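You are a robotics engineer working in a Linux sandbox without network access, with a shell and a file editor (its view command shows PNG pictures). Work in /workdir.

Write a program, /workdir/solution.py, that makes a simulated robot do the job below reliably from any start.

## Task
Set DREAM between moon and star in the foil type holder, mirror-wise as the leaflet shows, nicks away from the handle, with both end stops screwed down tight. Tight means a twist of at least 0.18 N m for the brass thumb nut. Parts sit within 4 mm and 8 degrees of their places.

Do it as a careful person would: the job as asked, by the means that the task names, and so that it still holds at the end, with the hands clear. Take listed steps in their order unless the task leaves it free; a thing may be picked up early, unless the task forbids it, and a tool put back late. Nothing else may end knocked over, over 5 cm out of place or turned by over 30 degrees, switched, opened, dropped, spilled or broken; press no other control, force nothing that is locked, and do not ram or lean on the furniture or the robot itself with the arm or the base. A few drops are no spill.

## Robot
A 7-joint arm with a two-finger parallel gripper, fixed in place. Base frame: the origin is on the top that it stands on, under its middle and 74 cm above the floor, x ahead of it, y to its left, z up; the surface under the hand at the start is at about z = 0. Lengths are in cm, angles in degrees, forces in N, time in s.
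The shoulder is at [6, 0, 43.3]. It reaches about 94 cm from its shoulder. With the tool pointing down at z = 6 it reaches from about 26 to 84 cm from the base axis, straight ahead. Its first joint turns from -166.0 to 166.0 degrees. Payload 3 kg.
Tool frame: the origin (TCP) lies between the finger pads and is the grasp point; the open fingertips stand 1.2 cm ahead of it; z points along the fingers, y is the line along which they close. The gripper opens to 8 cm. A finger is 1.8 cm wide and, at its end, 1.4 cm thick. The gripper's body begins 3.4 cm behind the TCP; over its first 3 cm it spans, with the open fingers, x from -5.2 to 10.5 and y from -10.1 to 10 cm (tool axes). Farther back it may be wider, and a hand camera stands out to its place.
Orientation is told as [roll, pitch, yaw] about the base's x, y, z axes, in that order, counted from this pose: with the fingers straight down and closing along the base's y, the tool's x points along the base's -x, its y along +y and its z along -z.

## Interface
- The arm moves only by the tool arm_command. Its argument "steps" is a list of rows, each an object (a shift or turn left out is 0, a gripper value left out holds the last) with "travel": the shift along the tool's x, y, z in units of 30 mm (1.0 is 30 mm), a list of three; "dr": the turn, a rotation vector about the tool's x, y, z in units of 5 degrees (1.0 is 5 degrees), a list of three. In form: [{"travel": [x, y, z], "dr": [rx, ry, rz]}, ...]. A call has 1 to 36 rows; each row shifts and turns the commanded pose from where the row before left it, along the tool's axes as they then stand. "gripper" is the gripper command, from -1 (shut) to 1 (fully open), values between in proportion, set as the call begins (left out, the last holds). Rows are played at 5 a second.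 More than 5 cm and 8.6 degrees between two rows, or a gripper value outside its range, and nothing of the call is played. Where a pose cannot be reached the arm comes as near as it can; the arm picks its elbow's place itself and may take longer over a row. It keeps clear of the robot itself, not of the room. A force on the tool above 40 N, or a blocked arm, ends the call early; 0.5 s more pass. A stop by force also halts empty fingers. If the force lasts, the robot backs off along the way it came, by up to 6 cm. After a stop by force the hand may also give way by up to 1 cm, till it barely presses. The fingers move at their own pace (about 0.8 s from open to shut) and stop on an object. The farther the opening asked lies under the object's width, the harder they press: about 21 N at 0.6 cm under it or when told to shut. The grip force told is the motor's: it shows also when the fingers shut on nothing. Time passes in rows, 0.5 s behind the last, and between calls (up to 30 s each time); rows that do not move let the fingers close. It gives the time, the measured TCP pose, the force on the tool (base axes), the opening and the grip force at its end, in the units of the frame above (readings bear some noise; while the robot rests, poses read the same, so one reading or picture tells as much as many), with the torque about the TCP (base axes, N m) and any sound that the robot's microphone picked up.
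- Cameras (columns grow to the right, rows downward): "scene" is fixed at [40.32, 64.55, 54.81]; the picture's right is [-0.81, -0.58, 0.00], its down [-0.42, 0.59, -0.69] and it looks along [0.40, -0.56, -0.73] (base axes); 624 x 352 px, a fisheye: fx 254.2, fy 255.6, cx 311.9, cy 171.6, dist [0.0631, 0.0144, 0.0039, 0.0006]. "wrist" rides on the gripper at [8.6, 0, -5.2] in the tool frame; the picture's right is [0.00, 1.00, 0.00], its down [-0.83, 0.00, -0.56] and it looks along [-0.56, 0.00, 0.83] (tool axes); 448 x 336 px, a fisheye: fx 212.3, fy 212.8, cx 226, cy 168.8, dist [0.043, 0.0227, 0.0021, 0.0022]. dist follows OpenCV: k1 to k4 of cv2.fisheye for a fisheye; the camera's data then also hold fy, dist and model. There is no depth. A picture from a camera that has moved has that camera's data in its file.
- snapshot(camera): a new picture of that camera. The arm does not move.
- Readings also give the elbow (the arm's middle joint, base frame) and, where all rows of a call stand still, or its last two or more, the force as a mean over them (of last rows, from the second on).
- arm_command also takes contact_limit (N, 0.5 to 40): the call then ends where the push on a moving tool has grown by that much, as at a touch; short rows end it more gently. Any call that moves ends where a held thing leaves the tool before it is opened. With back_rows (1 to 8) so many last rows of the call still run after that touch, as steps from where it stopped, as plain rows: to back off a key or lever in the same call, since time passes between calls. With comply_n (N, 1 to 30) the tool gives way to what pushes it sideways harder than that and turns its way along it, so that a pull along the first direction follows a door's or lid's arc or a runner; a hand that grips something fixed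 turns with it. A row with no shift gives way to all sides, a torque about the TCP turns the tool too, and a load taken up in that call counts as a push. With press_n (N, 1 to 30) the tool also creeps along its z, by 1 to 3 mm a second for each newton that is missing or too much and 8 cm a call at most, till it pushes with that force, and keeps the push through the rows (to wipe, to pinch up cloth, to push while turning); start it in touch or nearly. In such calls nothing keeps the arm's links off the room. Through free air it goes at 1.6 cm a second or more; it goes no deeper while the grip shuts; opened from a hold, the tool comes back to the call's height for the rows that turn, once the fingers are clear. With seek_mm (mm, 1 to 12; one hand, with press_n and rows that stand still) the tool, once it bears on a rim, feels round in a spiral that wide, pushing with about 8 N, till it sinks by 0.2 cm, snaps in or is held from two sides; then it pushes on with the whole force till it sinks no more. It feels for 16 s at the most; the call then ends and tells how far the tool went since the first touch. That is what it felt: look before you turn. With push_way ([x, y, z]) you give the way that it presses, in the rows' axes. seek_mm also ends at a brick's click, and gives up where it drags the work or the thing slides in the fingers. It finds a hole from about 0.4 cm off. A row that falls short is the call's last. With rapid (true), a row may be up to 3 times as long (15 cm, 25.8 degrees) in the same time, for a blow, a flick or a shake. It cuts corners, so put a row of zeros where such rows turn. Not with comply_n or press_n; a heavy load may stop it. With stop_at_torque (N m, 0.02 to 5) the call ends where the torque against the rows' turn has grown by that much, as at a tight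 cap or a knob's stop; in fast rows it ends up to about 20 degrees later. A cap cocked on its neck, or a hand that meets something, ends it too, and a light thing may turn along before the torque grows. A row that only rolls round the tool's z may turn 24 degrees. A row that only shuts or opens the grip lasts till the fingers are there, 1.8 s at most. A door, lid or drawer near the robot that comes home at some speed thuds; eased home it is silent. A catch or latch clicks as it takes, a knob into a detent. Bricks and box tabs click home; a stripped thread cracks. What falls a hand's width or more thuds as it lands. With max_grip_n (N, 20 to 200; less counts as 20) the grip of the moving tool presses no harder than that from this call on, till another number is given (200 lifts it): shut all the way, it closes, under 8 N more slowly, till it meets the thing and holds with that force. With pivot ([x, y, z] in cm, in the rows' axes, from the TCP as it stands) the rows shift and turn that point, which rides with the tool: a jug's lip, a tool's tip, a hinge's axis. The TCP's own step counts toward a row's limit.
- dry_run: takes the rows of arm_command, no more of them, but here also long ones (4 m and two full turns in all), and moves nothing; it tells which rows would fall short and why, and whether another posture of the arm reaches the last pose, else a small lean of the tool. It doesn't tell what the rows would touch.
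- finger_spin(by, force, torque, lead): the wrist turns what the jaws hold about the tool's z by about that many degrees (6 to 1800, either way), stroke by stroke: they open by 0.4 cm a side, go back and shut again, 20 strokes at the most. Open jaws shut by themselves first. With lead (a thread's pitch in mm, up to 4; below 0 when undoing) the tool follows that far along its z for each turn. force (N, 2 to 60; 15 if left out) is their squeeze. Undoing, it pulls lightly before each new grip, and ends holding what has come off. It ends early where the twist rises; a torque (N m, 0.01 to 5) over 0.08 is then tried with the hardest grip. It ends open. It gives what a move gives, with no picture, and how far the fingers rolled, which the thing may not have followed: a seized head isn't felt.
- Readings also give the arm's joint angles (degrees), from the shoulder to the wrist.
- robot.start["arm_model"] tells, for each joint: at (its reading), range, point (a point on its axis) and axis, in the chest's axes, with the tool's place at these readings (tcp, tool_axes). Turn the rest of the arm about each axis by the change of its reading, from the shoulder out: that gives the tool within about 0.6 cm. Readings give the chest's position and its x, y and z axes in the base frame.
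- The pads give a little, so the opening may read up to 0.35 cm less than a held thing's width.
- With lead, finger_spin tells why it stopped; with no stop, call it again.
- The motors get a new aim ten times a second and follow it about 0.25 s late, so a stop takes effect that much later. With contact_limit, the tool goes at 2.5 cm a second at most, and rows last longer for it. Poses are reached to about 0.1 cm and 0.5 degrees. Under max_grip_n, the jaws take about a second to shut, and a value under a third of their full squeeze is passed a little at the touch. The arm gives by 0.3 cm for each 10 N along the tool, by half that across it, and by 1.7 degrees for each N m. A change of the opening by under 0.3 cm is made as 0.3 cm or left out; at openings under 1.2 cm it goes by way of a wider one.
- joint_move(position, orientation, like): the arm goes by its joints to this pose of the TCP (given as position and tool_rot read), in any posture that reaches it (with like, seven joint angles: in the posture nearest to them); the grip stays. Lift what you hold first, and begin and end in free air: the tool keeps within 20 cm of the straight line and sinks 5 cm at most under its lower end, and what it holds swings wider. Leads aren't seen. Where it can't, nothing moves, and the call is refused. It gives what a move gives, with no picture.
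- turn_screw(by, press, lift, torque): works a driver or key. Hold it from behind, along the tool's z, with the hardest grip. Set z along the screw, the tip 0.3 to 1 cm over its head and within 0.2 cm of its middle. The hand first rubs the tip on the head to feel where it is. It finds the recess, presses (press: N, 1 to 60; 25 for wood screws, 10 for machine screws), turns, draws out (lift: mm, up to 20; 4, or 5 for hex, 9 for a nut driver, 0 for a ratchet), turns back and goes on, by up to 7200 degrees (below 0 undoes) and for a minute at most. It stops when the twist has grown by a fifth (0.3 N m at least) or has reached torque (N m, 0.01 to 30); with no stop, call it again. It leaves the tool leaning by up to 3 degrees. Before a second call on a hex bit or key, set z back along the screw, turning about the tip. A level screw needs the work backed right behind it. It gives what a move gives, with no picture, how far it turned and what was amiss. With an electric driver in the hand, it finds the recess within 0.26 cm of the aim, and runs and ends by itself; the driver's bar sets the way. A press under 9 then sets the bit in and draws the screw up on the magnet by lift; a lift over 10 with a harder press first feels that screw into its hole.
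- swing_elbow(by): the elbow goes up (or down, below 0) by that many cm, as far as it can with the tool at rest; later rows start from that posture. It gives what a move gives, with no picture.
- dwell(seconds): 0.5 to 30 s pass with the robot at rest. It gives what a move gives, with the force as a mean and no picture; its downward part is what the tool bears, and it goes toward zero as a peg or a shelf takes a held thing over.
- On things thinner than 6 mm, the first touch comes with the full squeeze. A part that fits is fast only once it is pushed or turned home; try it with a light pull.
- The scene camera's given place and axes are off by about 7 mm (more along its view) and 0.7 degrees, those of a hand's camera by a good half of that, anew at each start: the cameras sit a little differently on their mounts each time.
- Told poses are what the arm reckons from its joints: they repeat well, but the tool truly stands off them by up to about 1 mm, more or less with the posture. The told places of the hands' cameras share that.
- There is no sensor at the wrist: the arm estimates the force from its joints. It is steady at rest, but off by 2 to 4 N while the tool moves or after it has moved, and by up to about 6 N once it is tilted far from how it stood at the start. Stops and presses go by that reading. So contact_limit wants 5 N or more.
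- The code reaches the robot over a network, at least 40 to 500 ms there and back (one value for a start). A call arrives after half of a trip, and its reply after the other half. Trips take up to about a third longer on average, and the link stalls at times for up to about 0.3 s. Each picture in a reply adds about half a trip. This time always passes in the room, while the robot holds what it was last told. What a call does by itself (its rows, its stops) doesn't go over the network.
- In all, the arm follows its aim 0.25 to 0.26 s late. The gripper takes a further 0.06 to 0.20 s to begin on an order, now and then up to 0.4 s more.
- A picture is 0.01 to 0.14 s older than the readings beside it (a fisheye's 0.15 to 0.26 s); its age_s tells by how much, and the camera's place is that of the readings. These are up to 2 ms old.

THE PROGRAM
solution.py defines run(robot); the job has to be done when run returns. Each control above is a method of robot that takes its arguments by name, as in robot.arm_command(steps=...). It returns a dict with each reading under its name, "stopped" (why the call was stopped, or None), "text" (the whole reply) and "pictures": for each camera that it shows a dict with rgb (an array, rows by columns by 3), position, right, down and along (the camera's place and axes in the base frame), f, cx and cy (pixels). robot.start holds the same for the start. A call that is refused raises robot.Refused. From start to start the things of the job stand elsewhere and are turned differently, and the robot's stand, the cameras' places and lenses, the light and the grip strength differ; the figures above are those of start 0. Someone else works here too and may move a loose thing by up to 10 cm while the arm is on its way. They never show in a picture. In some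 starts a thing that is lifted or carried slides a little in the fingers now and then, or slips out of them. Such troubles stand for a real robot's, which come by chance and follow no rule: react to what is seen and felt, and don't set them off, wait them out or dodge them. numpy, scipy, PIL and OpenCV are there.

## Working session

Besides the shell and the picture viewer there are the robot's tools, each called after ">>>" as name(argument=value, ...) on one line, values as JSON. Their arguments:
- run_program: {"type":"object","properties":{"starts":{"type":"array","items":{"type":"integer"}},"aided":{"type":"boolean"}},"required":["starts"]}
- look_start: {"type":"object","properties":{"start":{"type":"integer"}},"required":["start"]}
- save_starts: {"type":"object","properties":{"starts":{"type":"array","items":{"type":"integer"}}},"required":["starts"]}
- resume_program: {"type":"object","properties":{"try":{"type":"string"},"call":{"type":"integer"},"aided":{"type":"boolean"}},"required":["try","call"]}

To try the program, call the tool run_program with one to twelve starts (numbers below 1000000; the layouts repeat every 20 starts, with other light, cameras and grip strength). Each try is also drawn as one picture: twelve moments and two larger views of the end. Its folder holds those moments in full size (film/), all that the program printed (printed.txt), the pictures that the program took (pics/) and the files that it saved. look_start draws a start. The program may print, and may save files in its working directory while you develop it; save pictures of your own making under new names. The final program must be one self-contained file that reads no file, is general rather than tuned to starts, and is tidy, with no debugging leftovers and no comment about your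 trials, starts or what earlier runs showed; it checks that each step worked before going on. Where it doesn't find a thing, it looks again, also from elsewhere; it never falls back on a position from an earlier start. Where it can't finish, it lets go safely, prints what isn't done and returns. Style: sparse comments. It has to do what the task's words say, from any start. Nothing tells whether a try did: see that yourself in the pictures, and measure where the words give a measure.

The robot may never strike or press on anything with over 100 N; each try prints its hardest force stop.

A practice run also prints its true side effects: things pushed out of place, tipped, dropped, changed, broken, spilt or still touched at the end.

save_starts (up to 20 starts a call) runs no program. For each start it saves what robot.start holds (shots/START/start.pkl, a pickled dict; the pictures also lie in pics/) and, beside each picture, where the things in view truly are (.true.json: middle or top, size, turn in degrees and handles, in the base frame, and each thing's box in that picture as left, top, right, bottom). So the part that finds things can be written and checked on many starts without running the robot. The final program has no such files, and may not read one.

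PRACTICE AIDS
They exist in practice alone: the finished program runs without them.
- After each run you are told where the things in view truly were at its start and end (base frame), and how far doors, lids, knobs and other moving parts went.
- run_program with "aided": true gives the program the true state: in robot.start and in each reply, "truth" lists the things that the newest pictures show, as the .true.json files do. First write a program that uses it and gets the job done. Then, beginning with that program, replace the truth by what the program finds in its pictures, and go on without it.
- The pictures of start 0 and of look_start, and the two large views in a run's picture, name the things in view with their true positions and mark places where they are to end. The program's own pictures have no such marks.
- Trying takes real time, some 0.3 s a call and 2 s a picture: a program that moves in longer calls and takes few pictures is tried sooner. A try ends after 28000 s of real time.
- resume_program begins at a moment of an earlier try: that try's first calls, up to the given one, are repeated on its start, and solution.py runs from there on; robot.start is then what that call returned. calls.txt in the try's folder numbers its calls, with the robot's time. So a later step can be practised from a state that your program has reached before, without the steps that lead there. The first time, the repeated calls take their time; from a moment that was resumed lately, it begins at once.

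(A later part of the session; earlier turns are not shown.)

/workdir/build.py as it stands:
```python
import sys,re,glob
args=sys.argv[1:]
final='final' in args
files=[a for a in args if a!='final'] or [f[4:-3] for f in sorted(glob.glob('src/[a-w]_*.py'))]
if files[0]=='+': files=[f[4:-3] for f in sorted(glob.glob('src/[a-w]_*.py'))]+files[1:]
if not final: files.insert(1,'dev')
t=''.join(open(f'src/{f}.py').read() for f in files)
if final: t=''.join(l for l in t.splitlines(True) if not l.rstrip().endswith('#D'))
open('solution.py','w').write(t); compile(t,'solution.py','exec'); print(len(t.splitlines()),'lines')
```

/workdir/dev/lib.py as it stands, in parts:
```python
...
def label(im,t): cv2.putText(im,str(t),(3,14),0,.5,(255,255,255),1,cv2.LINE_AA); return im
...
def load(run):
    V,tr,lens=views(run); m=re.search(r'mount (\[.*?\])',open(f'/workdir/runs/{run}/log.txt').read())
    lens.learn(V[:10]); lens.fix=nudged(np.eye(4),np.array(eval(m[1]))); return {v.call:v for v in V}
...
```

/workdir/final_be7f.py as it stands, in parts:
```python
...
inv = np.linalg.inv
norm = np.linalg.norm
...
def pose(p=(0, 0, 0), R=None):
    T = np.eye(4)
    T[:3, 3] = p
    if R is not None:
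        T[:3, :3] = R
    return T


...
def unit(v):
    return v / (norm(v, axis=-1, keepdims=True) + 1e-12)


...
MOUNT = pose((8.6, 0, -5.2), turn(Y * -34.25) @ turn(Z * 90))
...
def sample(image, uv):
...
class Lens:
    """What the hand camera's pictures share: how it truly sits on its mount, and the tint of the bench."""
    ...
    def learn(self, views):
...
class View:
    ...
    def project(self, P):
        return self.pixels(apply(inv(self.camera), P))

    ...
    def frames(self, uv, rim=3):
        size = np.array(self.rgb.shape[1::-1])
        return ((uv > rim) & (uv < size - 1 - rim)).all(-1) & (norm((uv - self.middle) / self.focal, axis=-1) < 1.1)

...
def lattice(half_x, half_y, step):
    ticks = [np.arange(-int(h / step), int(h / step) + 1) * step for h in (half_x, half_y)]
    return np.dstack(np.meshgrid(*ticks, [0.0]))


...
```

>>> run_program(starts=[210,211,212,213,214,215,216,217,218,219])

```text
start 210: the program ran to its end; ended at 1574 s after 870 calls; force stops 0; side effects: none; picture: runs/028_start210/film.png
truly, at the start (base frame, cm): foil type holder middle [23.0, 30.0, 1.7], turned 0.0 degrees; star ornament middle [47.3, 18.3, 1.2], turned -153.0 degrees; brass letter m middle [-14.9, 29.7, 2.4], turned 163.0 degrees; brass letter a middle [49.1, 22.8, 2.4], turned 71.0 degrees; brass letter e middle [-4.7, 27.6, 2.4], turned 169.0 degrees; brass letter r middle [-18.0, 23.5, 2.4], turned -17.0 degrees; brass letter d middle [58.7, 30.6, 2.4], turned -88.0 degrees; moon ornament middle [-11.2, 22.2, 2.4], turned 76.0 degrees; black end stop middle [-13.1, 37.3, 2.5], turned -11.0 degrees; black end stop middle [49.8, 37.7, 2.5], turned -149.0 degrees; brass thumb nut middle [-5.5, 49.3, 1.0], turned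 -142.0 degrees; brass thumb nut middle [55.1, 45.2, 1.3], turned 177.0 degrees; brass letter l middle [51.7, 31.2, 2.4], turned 179.0 degrees; brass letter p middle [54.7, 24.2, 2.4], turned -7.0 degrees; second type board middle [55.3, 31.7, 0.6], turned -4.0 degrees; foil type leaflet middle [21.8, 59.1, 13.3], turned -1.0 degrees
truly, at the end (base frame, cm): foil type holder middle [23.3, 30.6, 1.7], turned 0.0 degrees; star ornament middle [16.7, 26.8, 3.6], turned 0.0 degrees; brass letter m middle [19.2, 26.7, 3.6], turned 0.0 degrees; brass letter a middle [21.8, 26.7, 3.6], turned 0.0 degrees; brass letter e middle [23.9, 26.7, 3.6], turned 0.0 degrees; brass letter r middle [25.9, 26.7, 3.6], turned 0.0 degrees; brass letter d middle [28.1, 26.7, 3.6], turned 0.0 degrees; moon ornament middle [30.2, 26.7, 3.6], turned 0.0 degrees; black end stop middle [12.2, 26.7, 2.3], turned 179.0 degrees; black end stop middle [34.3, 26.7, 2.3], turned 0.0 degrees; brass thumb nut middle [10.5, 26.7, 2.7], turned 152.0 degrees; brass thumb nut middle [36.0, 26.6, 2.7], turned 111.0 degrees; brass letter l middle [51.7, 31.2, 2.4], turned 179.0 degrees; brass letter p middle [54.7, 24.2, 2.4], turned -7.0 degrees; second type board middle [55.3, 31.7, 0.6], turned -4.0 degrees; foil type leaflet middle [21.8, 59.1, 13.3], turned -1.0 degrees

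start 211: the program ran to its end; ended at 1770 s after 950 calls; force stops 1, the hardest at 40 N; side effects: none; picture: runs/028_start211/film.png
truly, at the start (base frame, cm): foil type holder middle [28.0, 30.0, 1.7], turned 0.0 degrees; star ornament middle [69.2, 19.7, 2.4], turned 67.0 degrees; brass letter m middle [-9.0, 32.1, 2.4], turned -179.0 degrees; brass letter a middle [52.9, 20.9, 2.4], turned 0.0 degrees; brass letter e middle [-3.4, 31.1, 2.4], turned -57.0 degrees; brass letter r middle [-12.8, 25.5, 2.4], turned -8.0 degrees; brass letter d middle [59.9, 29.6, 2.4], turned 69.0 degrees; moon ornament middle [-5.8, 25.2, 2.4], turned 85.0 degrees; black end stop middle [-12.6, 41.3, 2.5], turned 101.0 degrees; black end stop middle [53.5, 35.6, 2.5], turned 6.0 degrees; brass thumb nut middle [-3.3, 38.1, 2.2], turned 49.0 degrees; brass thumb nut middle [70.8, 41.5, 1.3], turned 94.0 degrees; foil type leaflet middle [25.7, 57.6, 13.3], turned 1.0 degrees; brass letter l middle [55.6, 28.0, 2.4], turned -171.0 degrees; second type board middle [59.0, 29.2, 0.6], turned 6.0 degrees; brass letter p middle [59.9, 21.7, 2.4], turned 3.0 degrees
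truly, at the end (base frame, cm): foil type holder middle [28.5, 30.5, 1.7], turned 0.0 degrees; star ornament middle [21.9, 26.6, 3.6], turned 0.0 degrees; brass letter m middle [24.4, 26.6, 3.6], turned 0.0 degrees; brass letter a middle [26.9, 26.6, 3.6], turned -1.0 degrees; brass letter e middle [29.2, 26.6, 3.6], turned 0.0 degrees; brass letter r middle [31.2, 26.6, 3.6], turned 0.0 degrees; brass letter d middle [33.3, 26.6, 3.6], turned 0.0 degrees; moon ornament middle [35.3, 26.6, 3.6], turned 0.0 degrees; black end stop middle [17.5, 26.6, 2.3], turned 180.0 degrees; black end stop middle [39.5, 26.7, 2.3], turned 0.0 degrees; brass thumb nut middle [15.7, 26.6, 2.7], turned 0.0 degrees; brass thumb nut middle [41.2, 26.6, 2.7], turned -91.0 degrees; brass letter l middle [55.6, 28.0, 2.4], turned -171.0 degrees; brass letter k middle [1.2, 25.0, 2.4], turned -2.0 degrees; foil type leaflet middle [25.7, 57.6, 13.3], turned 1.0 degrees; second type board middle [59.0, 29.2, 0.6], turned 6.0 degrees

start 212: the program ran to its end; ended at 1894 s after 1228 calls; force stops 0; side effects: none; picture: runs/028_start212/film.png
truly, at the start (base frame, cm): foil type holder middle [33.0, 30.0, 1.7], turned 0.0 degrees; star ornament middle [70.6, 16.2, 1.2], turned 65.0 degrees; brass letter m middle [-2.0, 29.5, 2.4], turned -178.0 degrees; brass letter a middle [57.3, 26.4, 2.4], turned -14.0 degrees; brass letter e middle [5.0, 29.4, 2.4], turned 5.0 degrees; brass letter r middle [-5.6, 22.9, 2.4], turned -7.0 degrees; brass letter d middle [68.6, 31.6, 2.4], turned -92.0 degrees; moon ornament middle [1.4, 22.8, 2.4], turned 86.0 degrees; black end stop middle [-3.7, 36.3, 2.5], turned 138.0 degrees; black end stop middle [59.3, 42.5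, 2.5], turned 51.0 degrees; brass thumb nut middle [6.4, 33.6, 2.2], turned 1.0 degrees; brass thumb nut middle [74.9, 41.3, 2.2], turned 170.0 degrees; brass letter p middle [64.2, 25.4, 2.4], turned -11.0 degrees; brass letter l middle [61.7, 32.5, 2.4], turned 175.0 degrees
truly, at the end (base frame, cm): foil type holder middle [35.2, 32.8, 1.7], turned 1.0 degrees; star ornament middle [28.7, 28.8, 3.6], turned 0.0 degrees; brass letter m middle [31.2, 28.8, 3.6], turned 0.0 degrees; brass letter a middle [33.7, 28.8, 3.6], turned 0.0 degrees; brass letter e middle [35.8, 28.9, 3.6], turned 1.0 degrees; brass letter r middle [3.3, 20.8, 2.4], turned -9.0 degrees; brass letter d middle [40.1, 28.9, 3.6], turned 1.0 degrees; moon ornament middle [42.1, 29.0, 3.6], turned 1.0 degrees; black end stop middle [24.2, 28.7, 2.3], turned -179.0 degrees; black end stop middle [46.3, 29.0, 2.3], turned 1.0 degrees; brass thumb nut middle [22.5, 28.8, 2.7], turned -51.0 degrees; brass thumb nut middle [48.0, 29.0, 2.7], turned -172.0 degrees; foil type leaflet middle [28.7, 56.6, 13.3], turned -3.0 degrees; brass letter k middle [8.4, 22.7, 2.4], turned -1.0 degrees; brass letter l middle [61.7, 32.5, 2.4], turned 175.0 degrees; first type board middle [1.5, 30.3, 0.6], turned -1.0 degrees
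Looking again: the nut slipped out of the fingers.
Looking again: the nut slipped out of the fingers.
Looking again: the nut slipped out of the fingers.
Not done: R (the R is out of the hand's reach).

start 213: the program ran to its end; ended at 1258 s after 818 calls; force stops 1, the hardest at 40 N; side effects: none; picture: runs/028_start213/film.png
truly, at the start (base frame, cm): foil type holder middle [28.0, 30.0, 1.7], turned 0.0 degrees; star ornament middle [61.9, 16.4, 1.2], turned 114.0 degrees; brass letter m middle [-10.3, 31.2, 2.4], turned -174.0 degrees; brass letter a middle [54.5, 24.8, 2.4], turned 4.0 degrees; brass letter e middle [-3.3, 31.5, 2.4], turned 9.0 degrees; brass letter r middle [-13.5, 24.3, 2.4], turned -3.0 degrees; brass letter d middle [63.4, 34.6, 2.4], turned -43.0 degrees; moon ornament middle [-6.5, 24.6, 2.4], turned 90.0 degrees; black end stop middle [-14.0, 38.8, 2.5], turned 37.0 degrees; black end stop middle [54.1, 39.5, 2.5], turned 10.0 degrees; brass thumb nut middle [-1.8, 42.5, 2.2], turned -99.0 degrees; brass thumb nut middle [52.8, 46.3, 1.3], turned 6.0 degrees; brass letter p middle [61.4, 26.1, 2.4], turned 7.0 degrees; brass letter l middle [56.8, 32.0, 2.4], turned -167.0 degrees; second type board middle [60.1, 33.4, 0.6], turned 10.0 degrees
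truly, at the end (base frame, cm): foil type holder middle [28.0, 30.2, 1.7], turned 0.0 degrees; star ornament middle [21.4, 26.3, 3.6], turned -1.0 degrees; brass letter m middle [23.9, 26.3, 3.6], turned -1.0 degrees; brass letter a middle [26.4, 26.3, 3.6], turned 0.0 degrees; brass letter e middle [28.6, 26.3, 3.6], turned -1.0 degrees; brass letter r middle [30.7, 26.3, 3.6], turned 0.0 degrees; brass letter d middle [32.9, 26.3, 3.6], turned 0.0 degrees; moon ornament middle [34.9, 26.3, 3.6], turned 0.0 degrees; black end stop middle [17.0, 26.3, 2.3], turned 179.0 degrees; black end stop middle [39.1, 26.3, 2.3], turned 0.0 degrees; brass thumb nut middle [40.8, 26.2, 2.7], turned 168.0 degrees; brass thumb nut middle [15.3, 26.4, 2.7], turned 50.0 degrees; brass letter k middle [0.5, 25.0, 2.4], turned 3.0 degrees; brass letter l middle [56.8, 32.0, 2.4], turned -167.0 degrees; brass letter p middle [61.4, 26.1, 2.4], turned 7.0 degrees; foil type leaflet middle [24.5, 60.5, 13.3], turned 0.0 degrees

start 214: the program ran to its end; ended at 1808 s after 1191 calls; force stops 1, the hardest at 40 N; side effects: none; picture: runs/028_start214/film.png
truly, at the start (base frame, cm): foil type holder middle [27.8, 26.6, 1.7], turned -115.0 degrees; star ornament middle [63.0, 19.6, 2.4], turned 163.0 degrees; brass letter m middle [-16.0, 32.2, 2.4], turned -91.0 degrees; brass letter a middle [46.6, 26.2, 2.4], turned 95.0 degrees; brass letter e middle [-8.3, 29.0, 2.4], turned -5.0 degrees; brass letter r middle [-19.8, 24.3, 2.4], turned -17.0 degrees; brass letter d middle [58.9, 30.9, 2.4], turned -93.0 degrees; moon ornament middle [-12.9, 23.0, 2.4], turned 76.0 degrees; black end stop middle [-13.4, 39.7, 2.5], turned 41.0 degrees; black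 end stop middle [51.9, 39.8, 2.5], turned -9.0 degrees; brass thumb nut middle [-10.9, 49.8, 1.0], turned -46.0 degrees; brass thumb nut middle [68.2, 28.9, 1.3], turned -98.0 degrees; foil type leaflet middle [29.6, 58.6, 13.3], turned -4.0 degrees; ten dollar note middle [25.0, 85.0, 18.0], its own corners [[21.7, 92.8, 18.0], [21.7, 77.2, 18.0], [28.3, 77.2, 18.0], [28.3, 92.8, 18.0]], 100% lying open; brass letter l middle [52.0, 31.9, 2.4], turned 174.0 degrees
truly, at the end (base frame, cm): foil type holder middle [28.6, 26.6, 1.7], turned -116.0 degrees; star ornament middle [28.0, 34.3, 3.6], turned -116.0 degrees; brass letter m middle [26.8, 32.0, 3.6], turned -116.0 degrees; brass letter a middle [25.7, 29.8, 3.6], turned -116.0 degrees; brass letter e middle [24.8, 27.8, 3.6], turned -116.0 degrees; brass letter r middle [23.9, 26.0, 3.6], turned -116.0 degrees; brass letter d middle [23.0, 24.0, 3.6], turned -116.0 degrees; moon ornament middle [22.1, 22.2, 3.6], turned -116.0 degrees; black end stop middle [29.9, 38.3, 2.3], turned 64.0 degrees; black end stop middle [20.3, 18.4, 2.3], turned -116.0 degrees; brass thumb nut middle [19.5, 16.9, 2.7], turned -107.0 degrees; brass thumb nut middle [30.6, 39.8, 2.7], turned 15.0 degrees; brass letter l middle [52.0, 31.9, 2.4], turned 174.0 degrees; foil type leaflet middle [29.6, 58.6, 13.3], turned -4.0 degrees; brass letter p middle [54.4, 24.8, 2.4], turned -12.0 degrees; brass letter k middle [-6.0, 21.7, 2.4], turned -11.0 degrees
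Looking again: the star slipped out of the fingers.
Looking again: the E slipped out of the fingers.
Looking again: the E slipped out of the fingers.
Looking again: the E slipped out of the fingers.
Looking again: the moon slipped out of the fingers.
Looking again: the R slipped out of the fingers.

start 215: the program ran to its end; ended at 1524 s after 886 calls; force stops 0; side effects: none; picture: runs/028_start215/film.png
truly, at the start (base frame, cm): foil type holder middle [28.0, 30.0, 1.7], turned 0.0 degrees; star ornament middle [65.5, 17.5, 1.2], turned 84.0 degrees; brass letter m middle [-5.4, 31.1, 2.4], turned -173.0 degrees; brass letter a middle [52.0, 25.5, 2.4], turned -6.0 degrees; brass letter e middle [2.4, 32.0, 2.4], turned 106.0 degrees; brass letter r middle [-8.4, 24.2, 2.4], turned -2.0 degrees; brass letter d middle [62.5, 32.2, 2.4], turned -84.0 degrees; moon ornament middle [-1.5, 24.7, 2.4], turned 91.0 degrees; black end stop middle [-7.3, 38.8, 2.5], turned 4.0 degrees; black end stop middle [51.2, 39.2, 2.5], turned 152.0 degrees; brass thumb nut middle [-15.7, 36.5, 1.0], turned 46.0 degrees; brass thumb nut middle [71.8, 47.1, 1.0], turned -178.0 degrees; brass letter p middle [59.0, 25.5, 2.4], turned -3.0 degrees; brass letter l middle [55.5, 32.2, 2.4], turned -177.0 degrees; second type board middle [59.0, 33.0, 0.6], turned 0.0 degrees
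truly, at the end (base frame, cm): foil type holder middle [28.4, 30.4, 1.7], turned 0.0 degrees; star ornament middle [21.8, 26.4, 3.6], turned 0.0 degrees; brass letter m middle [24.4, 26.4, 3.6], turned 0.0 degrees; brass letter a middle [26.9, 26.4, 3.6], turned 0.0 degrees; brass letter e middle [29.1, 26.5, 3.6], turned 1.0 degrees; brass letter r middle [31.0, 26.5, 3.6], turned 0.0 degrees; brass letter d middle [33.2, 26.5, 3.6], turned 1.0 degrees; moon ornament middle [35.2, 26.6, 3.6], turned 0.0 degrees; black end stop middle [17.4, 26.4, 2.3], turned -180.0 degrees; black end stop middle [39.5, 26.5, 2.3], turned 1.0 degrees; brass thumb nut middle [15.7, 26.4, 2.7], turned -40.0 degrees; brass thumb nut middle [41.2, 26.5, 2.7], turned -144.0 degrees; brass letter k middle [5.5, 25.2, 2.4], turned 4.0 degrees; brass letter l middle [55.5, 32.2, 2.4], turned -177.0 degrees; brass letter p middle [59.0, 25.5, 2.4], turned -3.0 degrees; foil type leaflet middle [32.0, 59.0, 13.3], turned 3.0 degrees
truly, parts that move: samples drawer slides from 0 (shut) to 446 (open) mm: 0 at the start, 0 to 0 on the way, 0 at the end
Looking again: the nut slipped out of the fingers.
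Looking again: the M slipped out of the fingers.
Looking again: the M slipped out of the fingers.
Looking again: the D slipped out of the fingers.

start 216: the program ran to its end; ended at 1922 s after 1092 calls; force stops 0; side effects: none; picture: runs/028_start216/film.png
truly, at the start (base frame, cm): foil type holder middle [33.0, 30.0, 1.7], turned 0.0 degrees; star ornament middle [60.2, 18.7, 1.2], turned -152.0 degrees; brass letter m middle [-5.6, 32.2, 2.4], turned -174.0 degrees; brass letter a middle [55.7, 25.5, 2.4], turned -3.0 degrees; brass letter e middle [1.4, 32.5, 2.4], turned 9.0 degrees; brass letter r middle [-8.8, 25.4, 2.4], turned -3.0 degrees; brass letter d middle [62.5, 31.2, 2.4], turned -163.0 degrees; moon ornament middle [-1.8, 25.7, 2.4], turned 90.0 degrees; black end stop middle [-8.6, 40.6, 2.5], turned -50.0 degrees; black end stop middle [57.2, 40.1, 2.5], turned 3.0 degrees; brass thumb nut middle [5.1, 44.3, 2.2], turned -73.0 degrees; brass thumb nut middle [72.0, 45.2, 2.2], turned 149.0 degrees; brass letter k middle [5.2, 26.0, 2.4], turned 3.0 degrees; first type board middle [-2.2, 33.2, 0.6], turned 3.0 degrees; foil type leaflet middle [34.2, 58.4, 13.3], turned 2.0 degrees; banded goose print bed socks middle [21.0, 87.0, 19.8], turned -90.0 degrees
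truly, at the end (base frame, cm): foil type holder middle [33.3, 30.3, 1.7], turned 0.0 degrees; star ornament middle [26.7, 26.5, 3.6], turned 0.0 degrees; brass letter m middle [29.2, 26.5, 3.6], turned 0.0 degrees; brass letter a middle [31.8, 26.5, 3.6], turned -1.0 degrees; brass letter e middle [33.8, 26.5, 3.6], turned 0.0 degrees; brass letter r middle [35.9, 26.4, 3.6], turned 0.0 degrees; brass letter d middle [38.1, 26.5, 3.6], turned 0.0 degrees; moon ornament middle [40.1, 26.4, 3.6], turned 0.0 degrees; black end stop middle [22.2, 26.6, 2.3], turned 180.0 degrees; black end stop middle [44.3, 26.3, 2.3], turned 0.0 degrees; brass thumb nut middle [20.5, 26.5, 2.7], turned -111.0 degrees; brass thumb nut middle [46.1, 26.3, 2.7], turned -126.0 degrees; brass letter l middle [58.9, 32.4, 2.4], turned -174.0 degrees; brass letter p middle [62.7, 25.9, 2.4], turned 0.0 degrees; brass letter k middle [5.2, 26.0, 2.4], turned 3.0 degrees; foil type leaflet middle [34.2, 58.4, 13.3], turned 2.0 degrees

start 217: the program ran to its end; ended at 2863 s after 2022 calls; force stops 0; side effects: none; picture: runs/028_start217/film.png
truly, at the start (base frame, cm): foil type holder middle [43.0, 30.0, 1.7], turned 0.0 degrees; star ornament middle [86.7, 19.1, 1.2], turned -38.0 degrees; brass letter m middle [6.7, 30.8, 2.4], turned 176.0 degrees; brass letter a middle [67.1, 25.1, 2.4], turned -8.0 degrees; brass letter e middle [13.6, 30.0, 2.4], turned -1.0 degrees; brass letter r middle [2.4, 24.6, 2.4], turned -13.0 degrees; brass letter d middle [74.2, 29.8, 2.4], turned -179.0 degrees; moon ornament middle [9.4, 23.8, 2.4], turned 80.0 degrees; black end stop middle [6.3, 38.7, 2.5], turned -7.0 degrees; black end stop middle [69.9, 39.6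, 2.5], turned -2.0 degrees; brass thumb nut middle [10.7, 47.5, 1.0], turned 98.0 degrees; brass thumb nut middle [61.7, 28.5, 1.2], turned -115.0 degrees; first type board middle [10.2, 31.2, 0.6], turned -7.0 degrees; foil type leaflet middle [42.7, 57.5, 13.3], turned 4.0 degrees; brass letter k middle [16.3, 23.0, 2.4], turned -7.0 degrees; dollar coin middle [18.0, 79.0, 18.1], turned -90.0 degrees
truly, at the end (base frame, cm): foil type holder middle [43.0, 29.9, 1.7], turned 0.0 degrees; star ornament middle [36.4, 26.0, 3.6], turned 0.0 degrees; brass letter m middle [38.9, 26.0, 3.6], turned 0.0 degrees; brass letter a middle [41.4, 26.0, 3.6], turned 0.0 degrees; brass letter e middle [43.5, 26.0, 3.6], turned 0.0 degrees; brass letter r middle [45.5, 26.1, 3.6], turned -1.0 degrees; brass letter d middle [48.6, 26.1, 3.6], turned 0.0 degrees; moon ornament middle [43.0, 9.9, 1.2], turned -20.0 degrees; black end stop middle [32.0, 26.0, 2.3], turned 180.0 degrees; black end stop middle [54.0, 26.0, 2.3], turned 0.0 degrees; brass thumb nut middle [30.2, 26.0, 2.7], turned 22.0 degrees; brass thumb nut middle [55.7, 26.1, 2.7], turned 125.0 degrees; brass letter k middle [16.3, 23.0, 2.4], turned -7.0 degrees; brass letter p middle [74.1, 24.9, 2.4], turned -5.0 degrees; brass letter l middle [70.9, 31.7, 2.4], turned -179.0 degrees; second type board middle [74.4, 32.4, 0.6], turned -2.0 degrees
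Not done: moon, D (it did not work).

start 218: the program ran to its end; ended at 1427 s after 844 calls; force stops 0; side effects: none; picture: runs/028_start218/film.png
truly, at the start (base frame, cm): foil type holder middle [43.0, 30.0, 1.7], turned 0.0 degrees; star ornament middle [61.6, 20.7, 1.3], turned 89.0 degrees; brass letter m middle [11.3, 30.3, 2.4], turned -177.0 degrees; brass letter a middle [68.8, 23.4, 2.4], turned 4.0 degrees; brass letter e middle [19.1, 31.1, 2.4], turned -101.0 degrees; brass letter r middle [7.9, 23.6, 2.4], turned -6.0 degrees; brass letter d middle [78.0, 30.0, 2.4], turned -91.0 degrees; moon ornament middle [14.9, 23.6, 2.4], turned 87.0 degrees; black end stop middle [7.4, 39.3, 2.5], turned -150.0 degrees; black end stop middle [68.5, 38.1, 2.5], turned 10.0 degrees; brass thumb nut middle [14.5, 48.5, 1.0], turned 132.0 degrees; brass thumb nut middle [83.2, 30.1, 2.2], turned 141.0 degrees; brass letter k middle [21.9, 23.7, 2.4], turned 0.0 degrees; first type board middle [14.8, 31.1, 0.6], turned 0.0 degrees; brass letter l middle [71.1, 30.6, 2.4], turned -167.0 degrees; brass letter p middle [75.7, 24.6, 2.4], turned 7.0 degrees
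truly, at the end (base frame, cm): foil type holder middle [43.0, 29.9, 1.7], turned 0.0 degrees; star ornament middle [36.4, 26.0, 3.6], turned 0.0 degrees; brass letter m middle [38.9, 26.0, 3.6], turned 0.0 degrees; brass letter a middle [41.4, 26.0, 3.6], turned -2.0 degrees; brass letter e middle [43.6, 26.1, 3.6], turned 0.0 degrees; brass letter r middle [45.6, 26.0, 3.6], turned 0.0 degrees; brass letter d middle [47.8, 26.1, 3.6], turned 0.0 degrees; moon ornament middle [49.8, 26.0, 3.6], turned 0.0 degrees; black end stop middle [32.0, 26.1, 2.3], turned -179.0 degrees; black end stop middle [54.1, 26.1, 2.3], turned 0.0 degrees; brass thumb nut middle [30.2, 26.0, 2.7], turned 52.0 degrees; brass thumb nut middle [55.8, 26.0, 2.7], turned -134.0 degrees; first type board middle [14.8, 31.1, 0.6], turned 0.0 degrees; foil type leaflet middle [42.0, 60.2, 13.3], turned 0.0 degrees; brass letter l middle [71.1, 30.6, 2.4], turned -167.0 degrees; second type board middle [74.4, 32.0, 0.6], turned 10.0 degrees

start 219: the program ran to its end; ended at 1349 s after 832 calls; force stops 0; side effects: none; picture: runs/028_start219/film.png
truly, at the start (base frame, cm): foil type holder middle [28.0, 30.0, 1.7], turned 0.0 degrees; star ornament middle [57.3, 16.5, 1.2], turned -6.0 degrees; brass letter m middle [-4.5, 32.8, 2.4], turned -175.0 degrees; brass letter a middle [49.5, 26.8, 2.4], turned -72.0 degrees; brass letter e middle [2.5, 33.1, 2.4], turned 8.0 degrees; brass letter r middle [-7.7, 26.0, 2.4], turned -4.0 degrees; brass letter d middle [61.1, 31.6, 2.4], turned -87.0 degrees; moon ornament middle [-0.7, 26.2, 2.4], turned 89.0 degrees; black end stop middle [-6.1, 40.5, 2.5], turned 2.0 degrees; black end stop middle [53.3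, 39.8, 2.5], turned -3.0 degrees; brass thumb nut middle [-14.2, 37.5, 1.3], turned -86.0 degrees; brass thumb nut middle [67.8, 36.7, 2.2], turned -110.0 degrees; dollar coin middle [3.0, 79.0, 18.1], turned -90.0 degrees; first type board middle [-1.0, 33.7, 0.6], turned 2.0 degrees; brass letter k middle [6.2, 26.5, 2.4], turned 2.0 degrees; foil type leaflet middle [41.0, 59.4, 13.3], turned -1.0 degrees
truly, at the end (base frame, cm): foil type holder middle [28.2, 30.1, 1.7], turned 0.0 degrees; star ornament middle [21.6, 26.1, 3.6], turned 0.0 degrees; brass letter m middle [24.1, 26.2, 3.6], turned 0.0 degrees; brass letter a middle [26.6, 26.2, 3.6], turned 0.0 degrees; brass letter e middle [28.8, 26.2, 3.6], turned 0.0 degrees; brass letter r middle [30.7, 26.2, 3.6], turned 0.0 degrees; brass letter d middle [32.9, 26.3, 3.6], turned 1.0 degrees; moon ornament middle [35.0, 26.3, 3.6], turned 0.0 degrees; black end stop middle [17.2, 26.2, 2.3], turned -180.0 degrees; black end stop middle [39.3, 26.2, 2.3], turned 1.0 degrees; brass thumb nut middle [15.5, 26.2, 2.7], turned 8.0 degrees; brass thumb nut middle [41.0, 26.3, 2.7], turned 149.0 degrees; brass letter k middle [6.2, 26.5, 2.4], turned 2.0 degrees; brass letter l middle [54.2, 31.9, 2.4], turned -180.0 degrees; brass letter p middle [57.3, 25.1, 2.4], turned -6.0 degrees; second type board middle [57.7, 32.6, 0.6], turned -3.0 degrees
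Looking again: the stop slipped out of the fingers.
Looking again: the nut slipped out of the fingers.
```

```bash
cd /workdir; python3 build.py; cat src/f_plan.py | sed -n 1,100p
```

```text
2199 lines
# ---------------------------------------------------------------- choosing grasps and viewpoints

HOVER = 4.5
SIDES = np.vstack([np.eye(3), -np.eye(3)])


def effort(A, B):
    return norm((polar(A) - polar(B)) * (0.7, 1, 1, 0.15, 0.2, 0.2)) / 60


def hand_room(T, opening, solids):
    """Room round the hand; the fingers need less of it than the body."""
    tips = clearance(apply(T, finger_points(opening)), solids, 1.0)
    return tips if tips < 0 else min(tips, clearance(apply(T, HAND_POINTS), solids, 1.3) - 0.3)


def roll_range(place, solids):
    """The widest span of wrist rolls over which the upright hand has room at a place."""
    state, rolls = polar(pose(place, TOOL_DOWN)), np.arange(-175, 86, 10)
    runs, _ = ndimage.label([clearance(apply(from_polar(np.r_[state[:3], roll, 0, 0]), HAND_POINTS), solids, 1) > 0.8
                             for roll in rolls])
    span = rolls[runs == 1 + np.bincount(runs, minlength=2)[1:].argmax()]
    return (span[0], span[-1]) if len(span) else (0, 0)


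def workable(H, solids, spare=0.0):
    """Whether the hand can fill the holder and turn its nuts with the holder at H."""
    def handy(T):
        return clearance(apply(T, HAND_POINTS), solids, 2) > 0.8 + spare and strain(T) < 0.7 - spare / 4

    if not all(any(handy(H @ flat(x, 0, 2.5, yaw) @ pose(R=TOOL_DOWN)) for yaw in (0, 180)) for x in (-9.1, 9.1, -5, 5, 0)):
        return False
    studs = apply(H, [(-STUD_X, 0, 3.4), (STUD_X, 0, 3.4)])
    return all(strain(from_polar(np.r_[polar(pose(p, TOOL_DOWN))[:3], -45, 0, 0])) < 0.7 - spare / 4
               and np.ptp(roll_range(p, solids)) >= 80 + 25 * spare for p in studs)


class Grasp:
    """A pose of the tool in a part's frame. In a skew grasp the part may turn as the fingers close."""

    def __init__(self, shape, hold, closing, down, lean, depth):
        approach = turn(closing * lean) @ down
        T = pose(hold - approach * depth, np.column_stack([np.cross(closing, approach), closing, approach]))
        x, y, z = apply(inv(T), shape.hull).T
        gripped = y[(np.abs(x) < 0.95) & (z < 1.2)]
        self.T = shifted(T, closing * (gripped.min() + gripped.max()) / 2)
        self.width, self.closing, self.down, self.lean = np.ptp(gripped), closing, down, lean
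        self.skew = shape is SHAPES["lump"] or (abs(closing[2]) > 0.1 if shape.solids[0].round else np.abs(closing).max() < 0.99)
        self.cost = abs(lean) / 25 + depth + 5 * self.skew
        self.gains = False


def grasps(part):
    up = part.T[2, :3]
    down = SIDES[np.argmin(SIDES @ up)]
    closings = [side for side in SIDES if abs(side @ down) < 0.5]
    if part.kind in ("nut", "lump") and down[2]:
        closings = [turn(Z * a)[0] for a in range(0, 360, 15)]
    elif part.kind == "nut":
        down = -unit(up * (1, 1, 0))
        closings = [turn(down * a) @ Z for a in range(0, 360, 45)]
    elif part.kind != "stop":
        closings += [turn(down * skew) @ side for side in closings for skew in (15, 45, 75)]
    for closing in closings:
        holds, depths = [np.zeros(3)], (0.75, 1.2, 1.45)
        if part.kind == "lump":
            depths = (0.45, 0.8, 1.2)
        elif part.kind == "nut":
            holds, depths = [Z * 0.4], (0.45, 0.8, 1.2) if down[2] or abs(closing[2]) > 0.1 else (0.45, 0.8)
        elif part.kind == "stop":
            holds, depths = [np.abs(closing) @ [(0, 0, -0.7), (-1.9, 0, -0.25), (-0.4, 0, -1)]], (0.45, 0.8, 1.2)
            if part.slack is LOOSE or down[2] > 0:
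                holds += [(-2.6, 0, 0.3)] if closing[0] else [(-2.9, 0, 0), (0, 0, -1), (1.8, 0, -1)]
        for hold, lean, depth in itertools.product(holds, (0, 10, 20, 27, 34, 41, 48, 55), depths):
            for sign in {lean, -lean}:
                yield Grasp(part.shape, hold, closing, down, sign, depth)


def way_in(part, T, grasp, solids, margin):
    """Opening and direction with which the hand gets to and from the part at T; None if there is no room."""
    tool = T @ grasp.T
    hand = apply(tool, np.vstack([HAND_POINTS, finger_points(grasp.width + 0.8)]))
    if strain(tool) > 1 or clearance(hand, part.solids_at(T), 0.4) < 0.2:
        return None
    body, overlap = apply(T, part.shape.skin), 0.3 if part.slack is LOOSE else 0.1
    for play in (1.4, 0.8):
        opening = min(grasp.width + play, 8)
        if hand_room(tool, opening, solids) > margin:
            for way in (unit(Z - tool[:3, 2]), -tool[:3, 2], Z)[:3 if angle(tool[:3, 2], -Z) > 3 else 1]:
                if strain(shifted(tool, way * HOVER)) < 1.05 and all(
                        hand_room(shifted(tool, way * d), opening, solids) > margin
                        and clearance(body + way * d, solids, 0.2) > -overlap for d in (0.7, 1.5, 3, HOVER)):
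                    return opening, way
    return None


def rests(kind, grasp):
    """Turns in which a grasped part can be set down, the most upright first, each with the tilt that the hand needs."""
    downs = [turn(grasp.closing * a) @ grasp.down for a in ((0,) if grasp.skew else (0, 90, -90))]
    downs = [d for d in downs if angle(d, grasp.T[:3, 2]) < 66 and not (kind == "stop" and max(d[0], d[2]) > 0.5)]
```

>>> run_program(starts=[217])

```text
start 217: the program ran to its end; ended at 1236 s after 700 calls; force stops 0; side effects: none; picture: runs/029_start217/film.png
truly, at the start (base frame, cm): foil type holder middle [43.0, 30.0, 1.7], turned 0.0 degrees; star ornament middle [86.7, 19.1, 1.2], turned -38.0 degrees; brass letter m middle [6.7, 30.8, 2.4], turned 176.0 degrees; brass letter a middle [67.1, 25.1, 2.4], turned -8.0 degrees; brass letter e middle [13.6, 30.0, 2.4], turned -1.0 degrees; brass letter r middle [2.4, 24.6, 2.4], turned -13.0 degrees; brass letter d middle [74.2, 29.8, 2.4], turned -179.0 degrees; moon ornament middle [9.4, 23.8, 2.4], turned 80.0 degrees; black end stop middle [6.3, 38.7, 2.5], turned -7.0 degrees; black end stop middle [69.9, 39.6, 2.5], turned -2.0 degrees; brass thumb nut middle [10.7, 47.5, 1.0], turned 98.0 degrees; brass thumb nut middle [61.7, 28.5, 1.2], turned -115.0 degrees; first type board middle [10.2, 31.2, 0.6], turned -7.0 degrees; foil type leaflet middle [42.7, 57.5, 13.3], turned 4.0 degrees; brass letter k middle [16.3, 23.0, 2.4], turned -7.0 degrees; dollar coin middle [18.0, 79.0, 18.1], turned -90.0 degrees
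truly, at the end (base frame, cm): foil type holder middle [43.0, 30.0, 1.7], turned 0.0 degrees; star ornament middle [36.4, 26.0, 3.6], turned 0.0 degrees; brass letter m middle [39.0, 26.1, 3.6], turned 0.0 degrees; brass letter a middle [41.5, 26.1, 3.6], turned 2.0 degrees; brass letter e middle [43.7, 26.1, 3.6], turned 0.0 degrees; brass letter r middle [45.7, 26.1, 3.6], turned 0.0 degrees; brass letter d middle [47.8, 26.0, 3.6], turned 0.0 degrees; moon ornament middle [49.9, 26.1, 3.6], turned 0.0 degrees; black end stop middle [32.0, 26.1, 2.3], turned 180.0 degrees; black end stop middle [54.1, 26.0, 2.3], turned 0.0 degrees; brass thumb nut middle [30.3, 26.0, 2.7], turned 22.0 degrees; brass thumb nut middle [55.8, 26.1, 2.7], turned 111.0 degrees; brass letter k middle [16.3, 23.0, 2.4], turned -7.0 degrees; first type board middle [10.2, 31.2, 0.6], turned -7.0 degrees; foil type leaflet middle [42.7, 57.5, 13.3], turned 4.0 degrees; brass letter l middle [70.9, 31.7, 2.4], turned -179.0 degrees
```

```bash
cd /workdir; cat > dev/rect.py <<'E'
exec(open('/workdir/dev/lib.py').read())
import json,os
def pics(run):
    lens=Lens(); V={}
    for f in glob.glob(f'/workdir/runs/{run}/pics/*_wrist.json'):
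        c=json.load(open(f)); n=int(os.path.basename(f).split('_')[0])
        V[n]=c,f[:-4]+'png'
    def get(n):
        c,p=V[n]; c=dict(c,rgb=cv2.imread(p)[...,::-1].copy())
        told=pose(c['position'],np.column_stack([c[k] for k in('right','down','along')]))
        return View(c,told@inv(MOUNT),8 if n<45 else 3,lens)
    ks=sorted(V); lens.learn([get(n) for n in ks[1:11]])
    return ks,get,lens
if __name__=='__main__' and len(sys.argv)>1:
    ks,get,lens=pics(sys.argv[1]); a,b=map(int,sys.argv[2:4]); c=np.array(eval(sys.argv[4]),float); ims=[]
    for n in ks:
        if a<=n<=b:
            v=get(n)
            if norm(v.eye-c)<22 and unit(v.eye-c)[2]>0.86 and v.frames(v.project(c[None]))[0]:
                P=lattice(5.5,2.2,0.05)[::-1]+c
                ims.append(label(np.ascontiguousarray(np.uint8(255*(sample(v.rgb,v.project(P))/255.)**.7)[...,::-1]),n))
    print(len(ims)); ims=ims[:30]; ims+=[ims[0]*0]*(-len(ims)%5)
    cv2.imwrite('/workdir/v/a.png',np.vstack([np.hstack(ims[i:i+5]) for i in range(0,len(ims),5)]))
E
python3 dev/rect.py 028_start217 560 1100 "(47.5,26,4.7)"
```

```text
15
```

View /workdir/v/a.png

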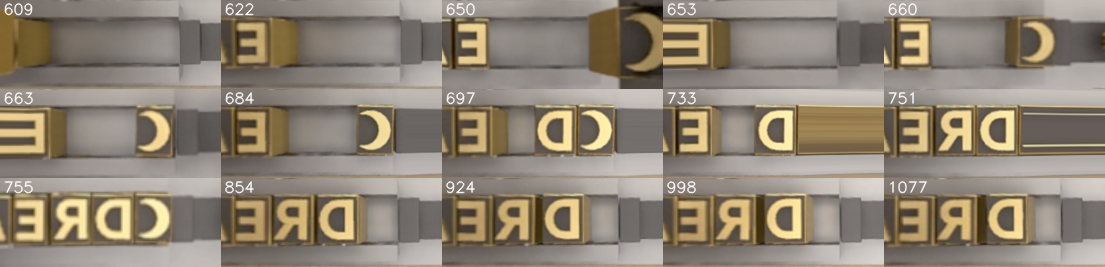

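```bash
cd /workdir; grep -h "SITS\|  holder\|confirm\|slot\|BLOCK" runs/026_start142/log.txt | awk -F'|' '$1>=783 && $1<=828' | cut -c1-75 | grep -v "confirm [MAE]\|SITS [MAE]\|confirm star" | head -18; python3 - <<'E'
import re,glob,collections,numpy as np
np.set_printoptions(precision=2,suppress=True)
E=collections.defaultdict(list)
for f in glob.glob('runs/0[12][0-9]_start*/log.txt'):
    if f[5:8]<'019': continue
    L=re.findall(r'^(\d+)\|\d+ SITS (\w+) (\[.*?\])',open(f).read(),re.M); c=collections.Counter(l[0] for l in L)
    for n,k,e in L:
        if c[n]>3: E[k].append(eval(e))
for k,v in E.items():
    v=np.array(v); print(k,len(v),'mean',v.mean(0)[:3],'max',np.abs(v).max(0))
E
ls runs/028_start217/pics | grep "^7[5-9].*png" | tr '\n' ' ' | sed 's/_wrist.png//g'
```

```text
783|90   holder 0.61 [0.03,0.04,-0.01,0.01,-0.02,0.02] <[35.35,28.96,0.1] y
783|90   confirm R 2.34 [0.24,-0.03,-0.05,-0.01,0.04,-0.07]
783|90 SITS R [0.24,-0.03,-0.05,-0.01,0.04,-0.07] 1193.40
789|91   holder 0.65 [-0.01,-0.0,-0.06,0.04,-0.02,0.21] <[35.35,28.96,0.04]
789|91 SITS star [0.12,0.17,0.3,-0.04,-0.02,-0.04] 1200.00
789|92   confirm moon 2.15 [0.4,-0.03,0.1,0.01,0.0,-5.2]
789|92 SITS moon [0.09,-0.05,-0.05,-0.01,-0.03,-6.01] 1200.00
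789|92   confirm D 2.37 [0.08,0.04,0.05,-0.0,-0.0,-0.67]
789|92 SITS D [0.14,0.04,0.02,-0.03,0.05,0.34] 1200.00
789|92   confirm R 2.41 [0.01,0.05,0.09,-0.0,-0.0,-0.58]
789|92 SITS R [0.26,0.02,0.04,-0.01,0.03,-0.66] 1200.00
797|93   confirm moon 2.21 [0.02,-0.06,0.11,-0.01,0.01,1.59]
808|94   holder 0.71 [0.02,0.03,0.08,-0.04,0.04,-0.29] <[35.37,28.99,0.12] 
808|94   confirm D 2.34 [-0.14,-0.01,0.02,-0.0,-0.0,-0.98]
808|94   slot 6.72 6.86 6.79
813|94 BLOCKED 0 0 [0.04,-0.02,0.67,-0.03,-0.19,-0.01]
828|95   holder 0.62 [-0.01,-0.01,-0.03,0.01,-0.04,0.05] <[35.36,28.98,0.09
828|95   confirm moon 2.20 [0.09,-0.05,0.06,0.01,0.01,1.53]
star 41 mean [0.05 0.05 0.12] max [0.13 0.18 0.3  0.07 0.06 1.48]
M 41 mean [-0.    0.03 -0.04] max [0.13 0.12 0.15 0.06 0.11 0.98]
A 41 mean [0.01 0.04 0.01] max [0.14 0.17 0.11 0.05 0.04 2.01]
E 41 mean [ 0.09  0.02 -0.04] max [0.26 0.11 0.19 0.07 0.09 2.03]
moon 41 mean [ 0.02 -0.02 -0.07] max [0.14 0.1  0.17 0.08 0.09 6.01]
D 41 mean [ 0.05  0.   -0.05] max [0.18 0.1  0.14 0.06 0.05 2.24]
R 41 mean [ 0.08  0.01 -0.01] max [0.26 0.12 0.11 0.06 0.08 2.43]
751 755 758 763 766 770 774 777 785 792 798 
```

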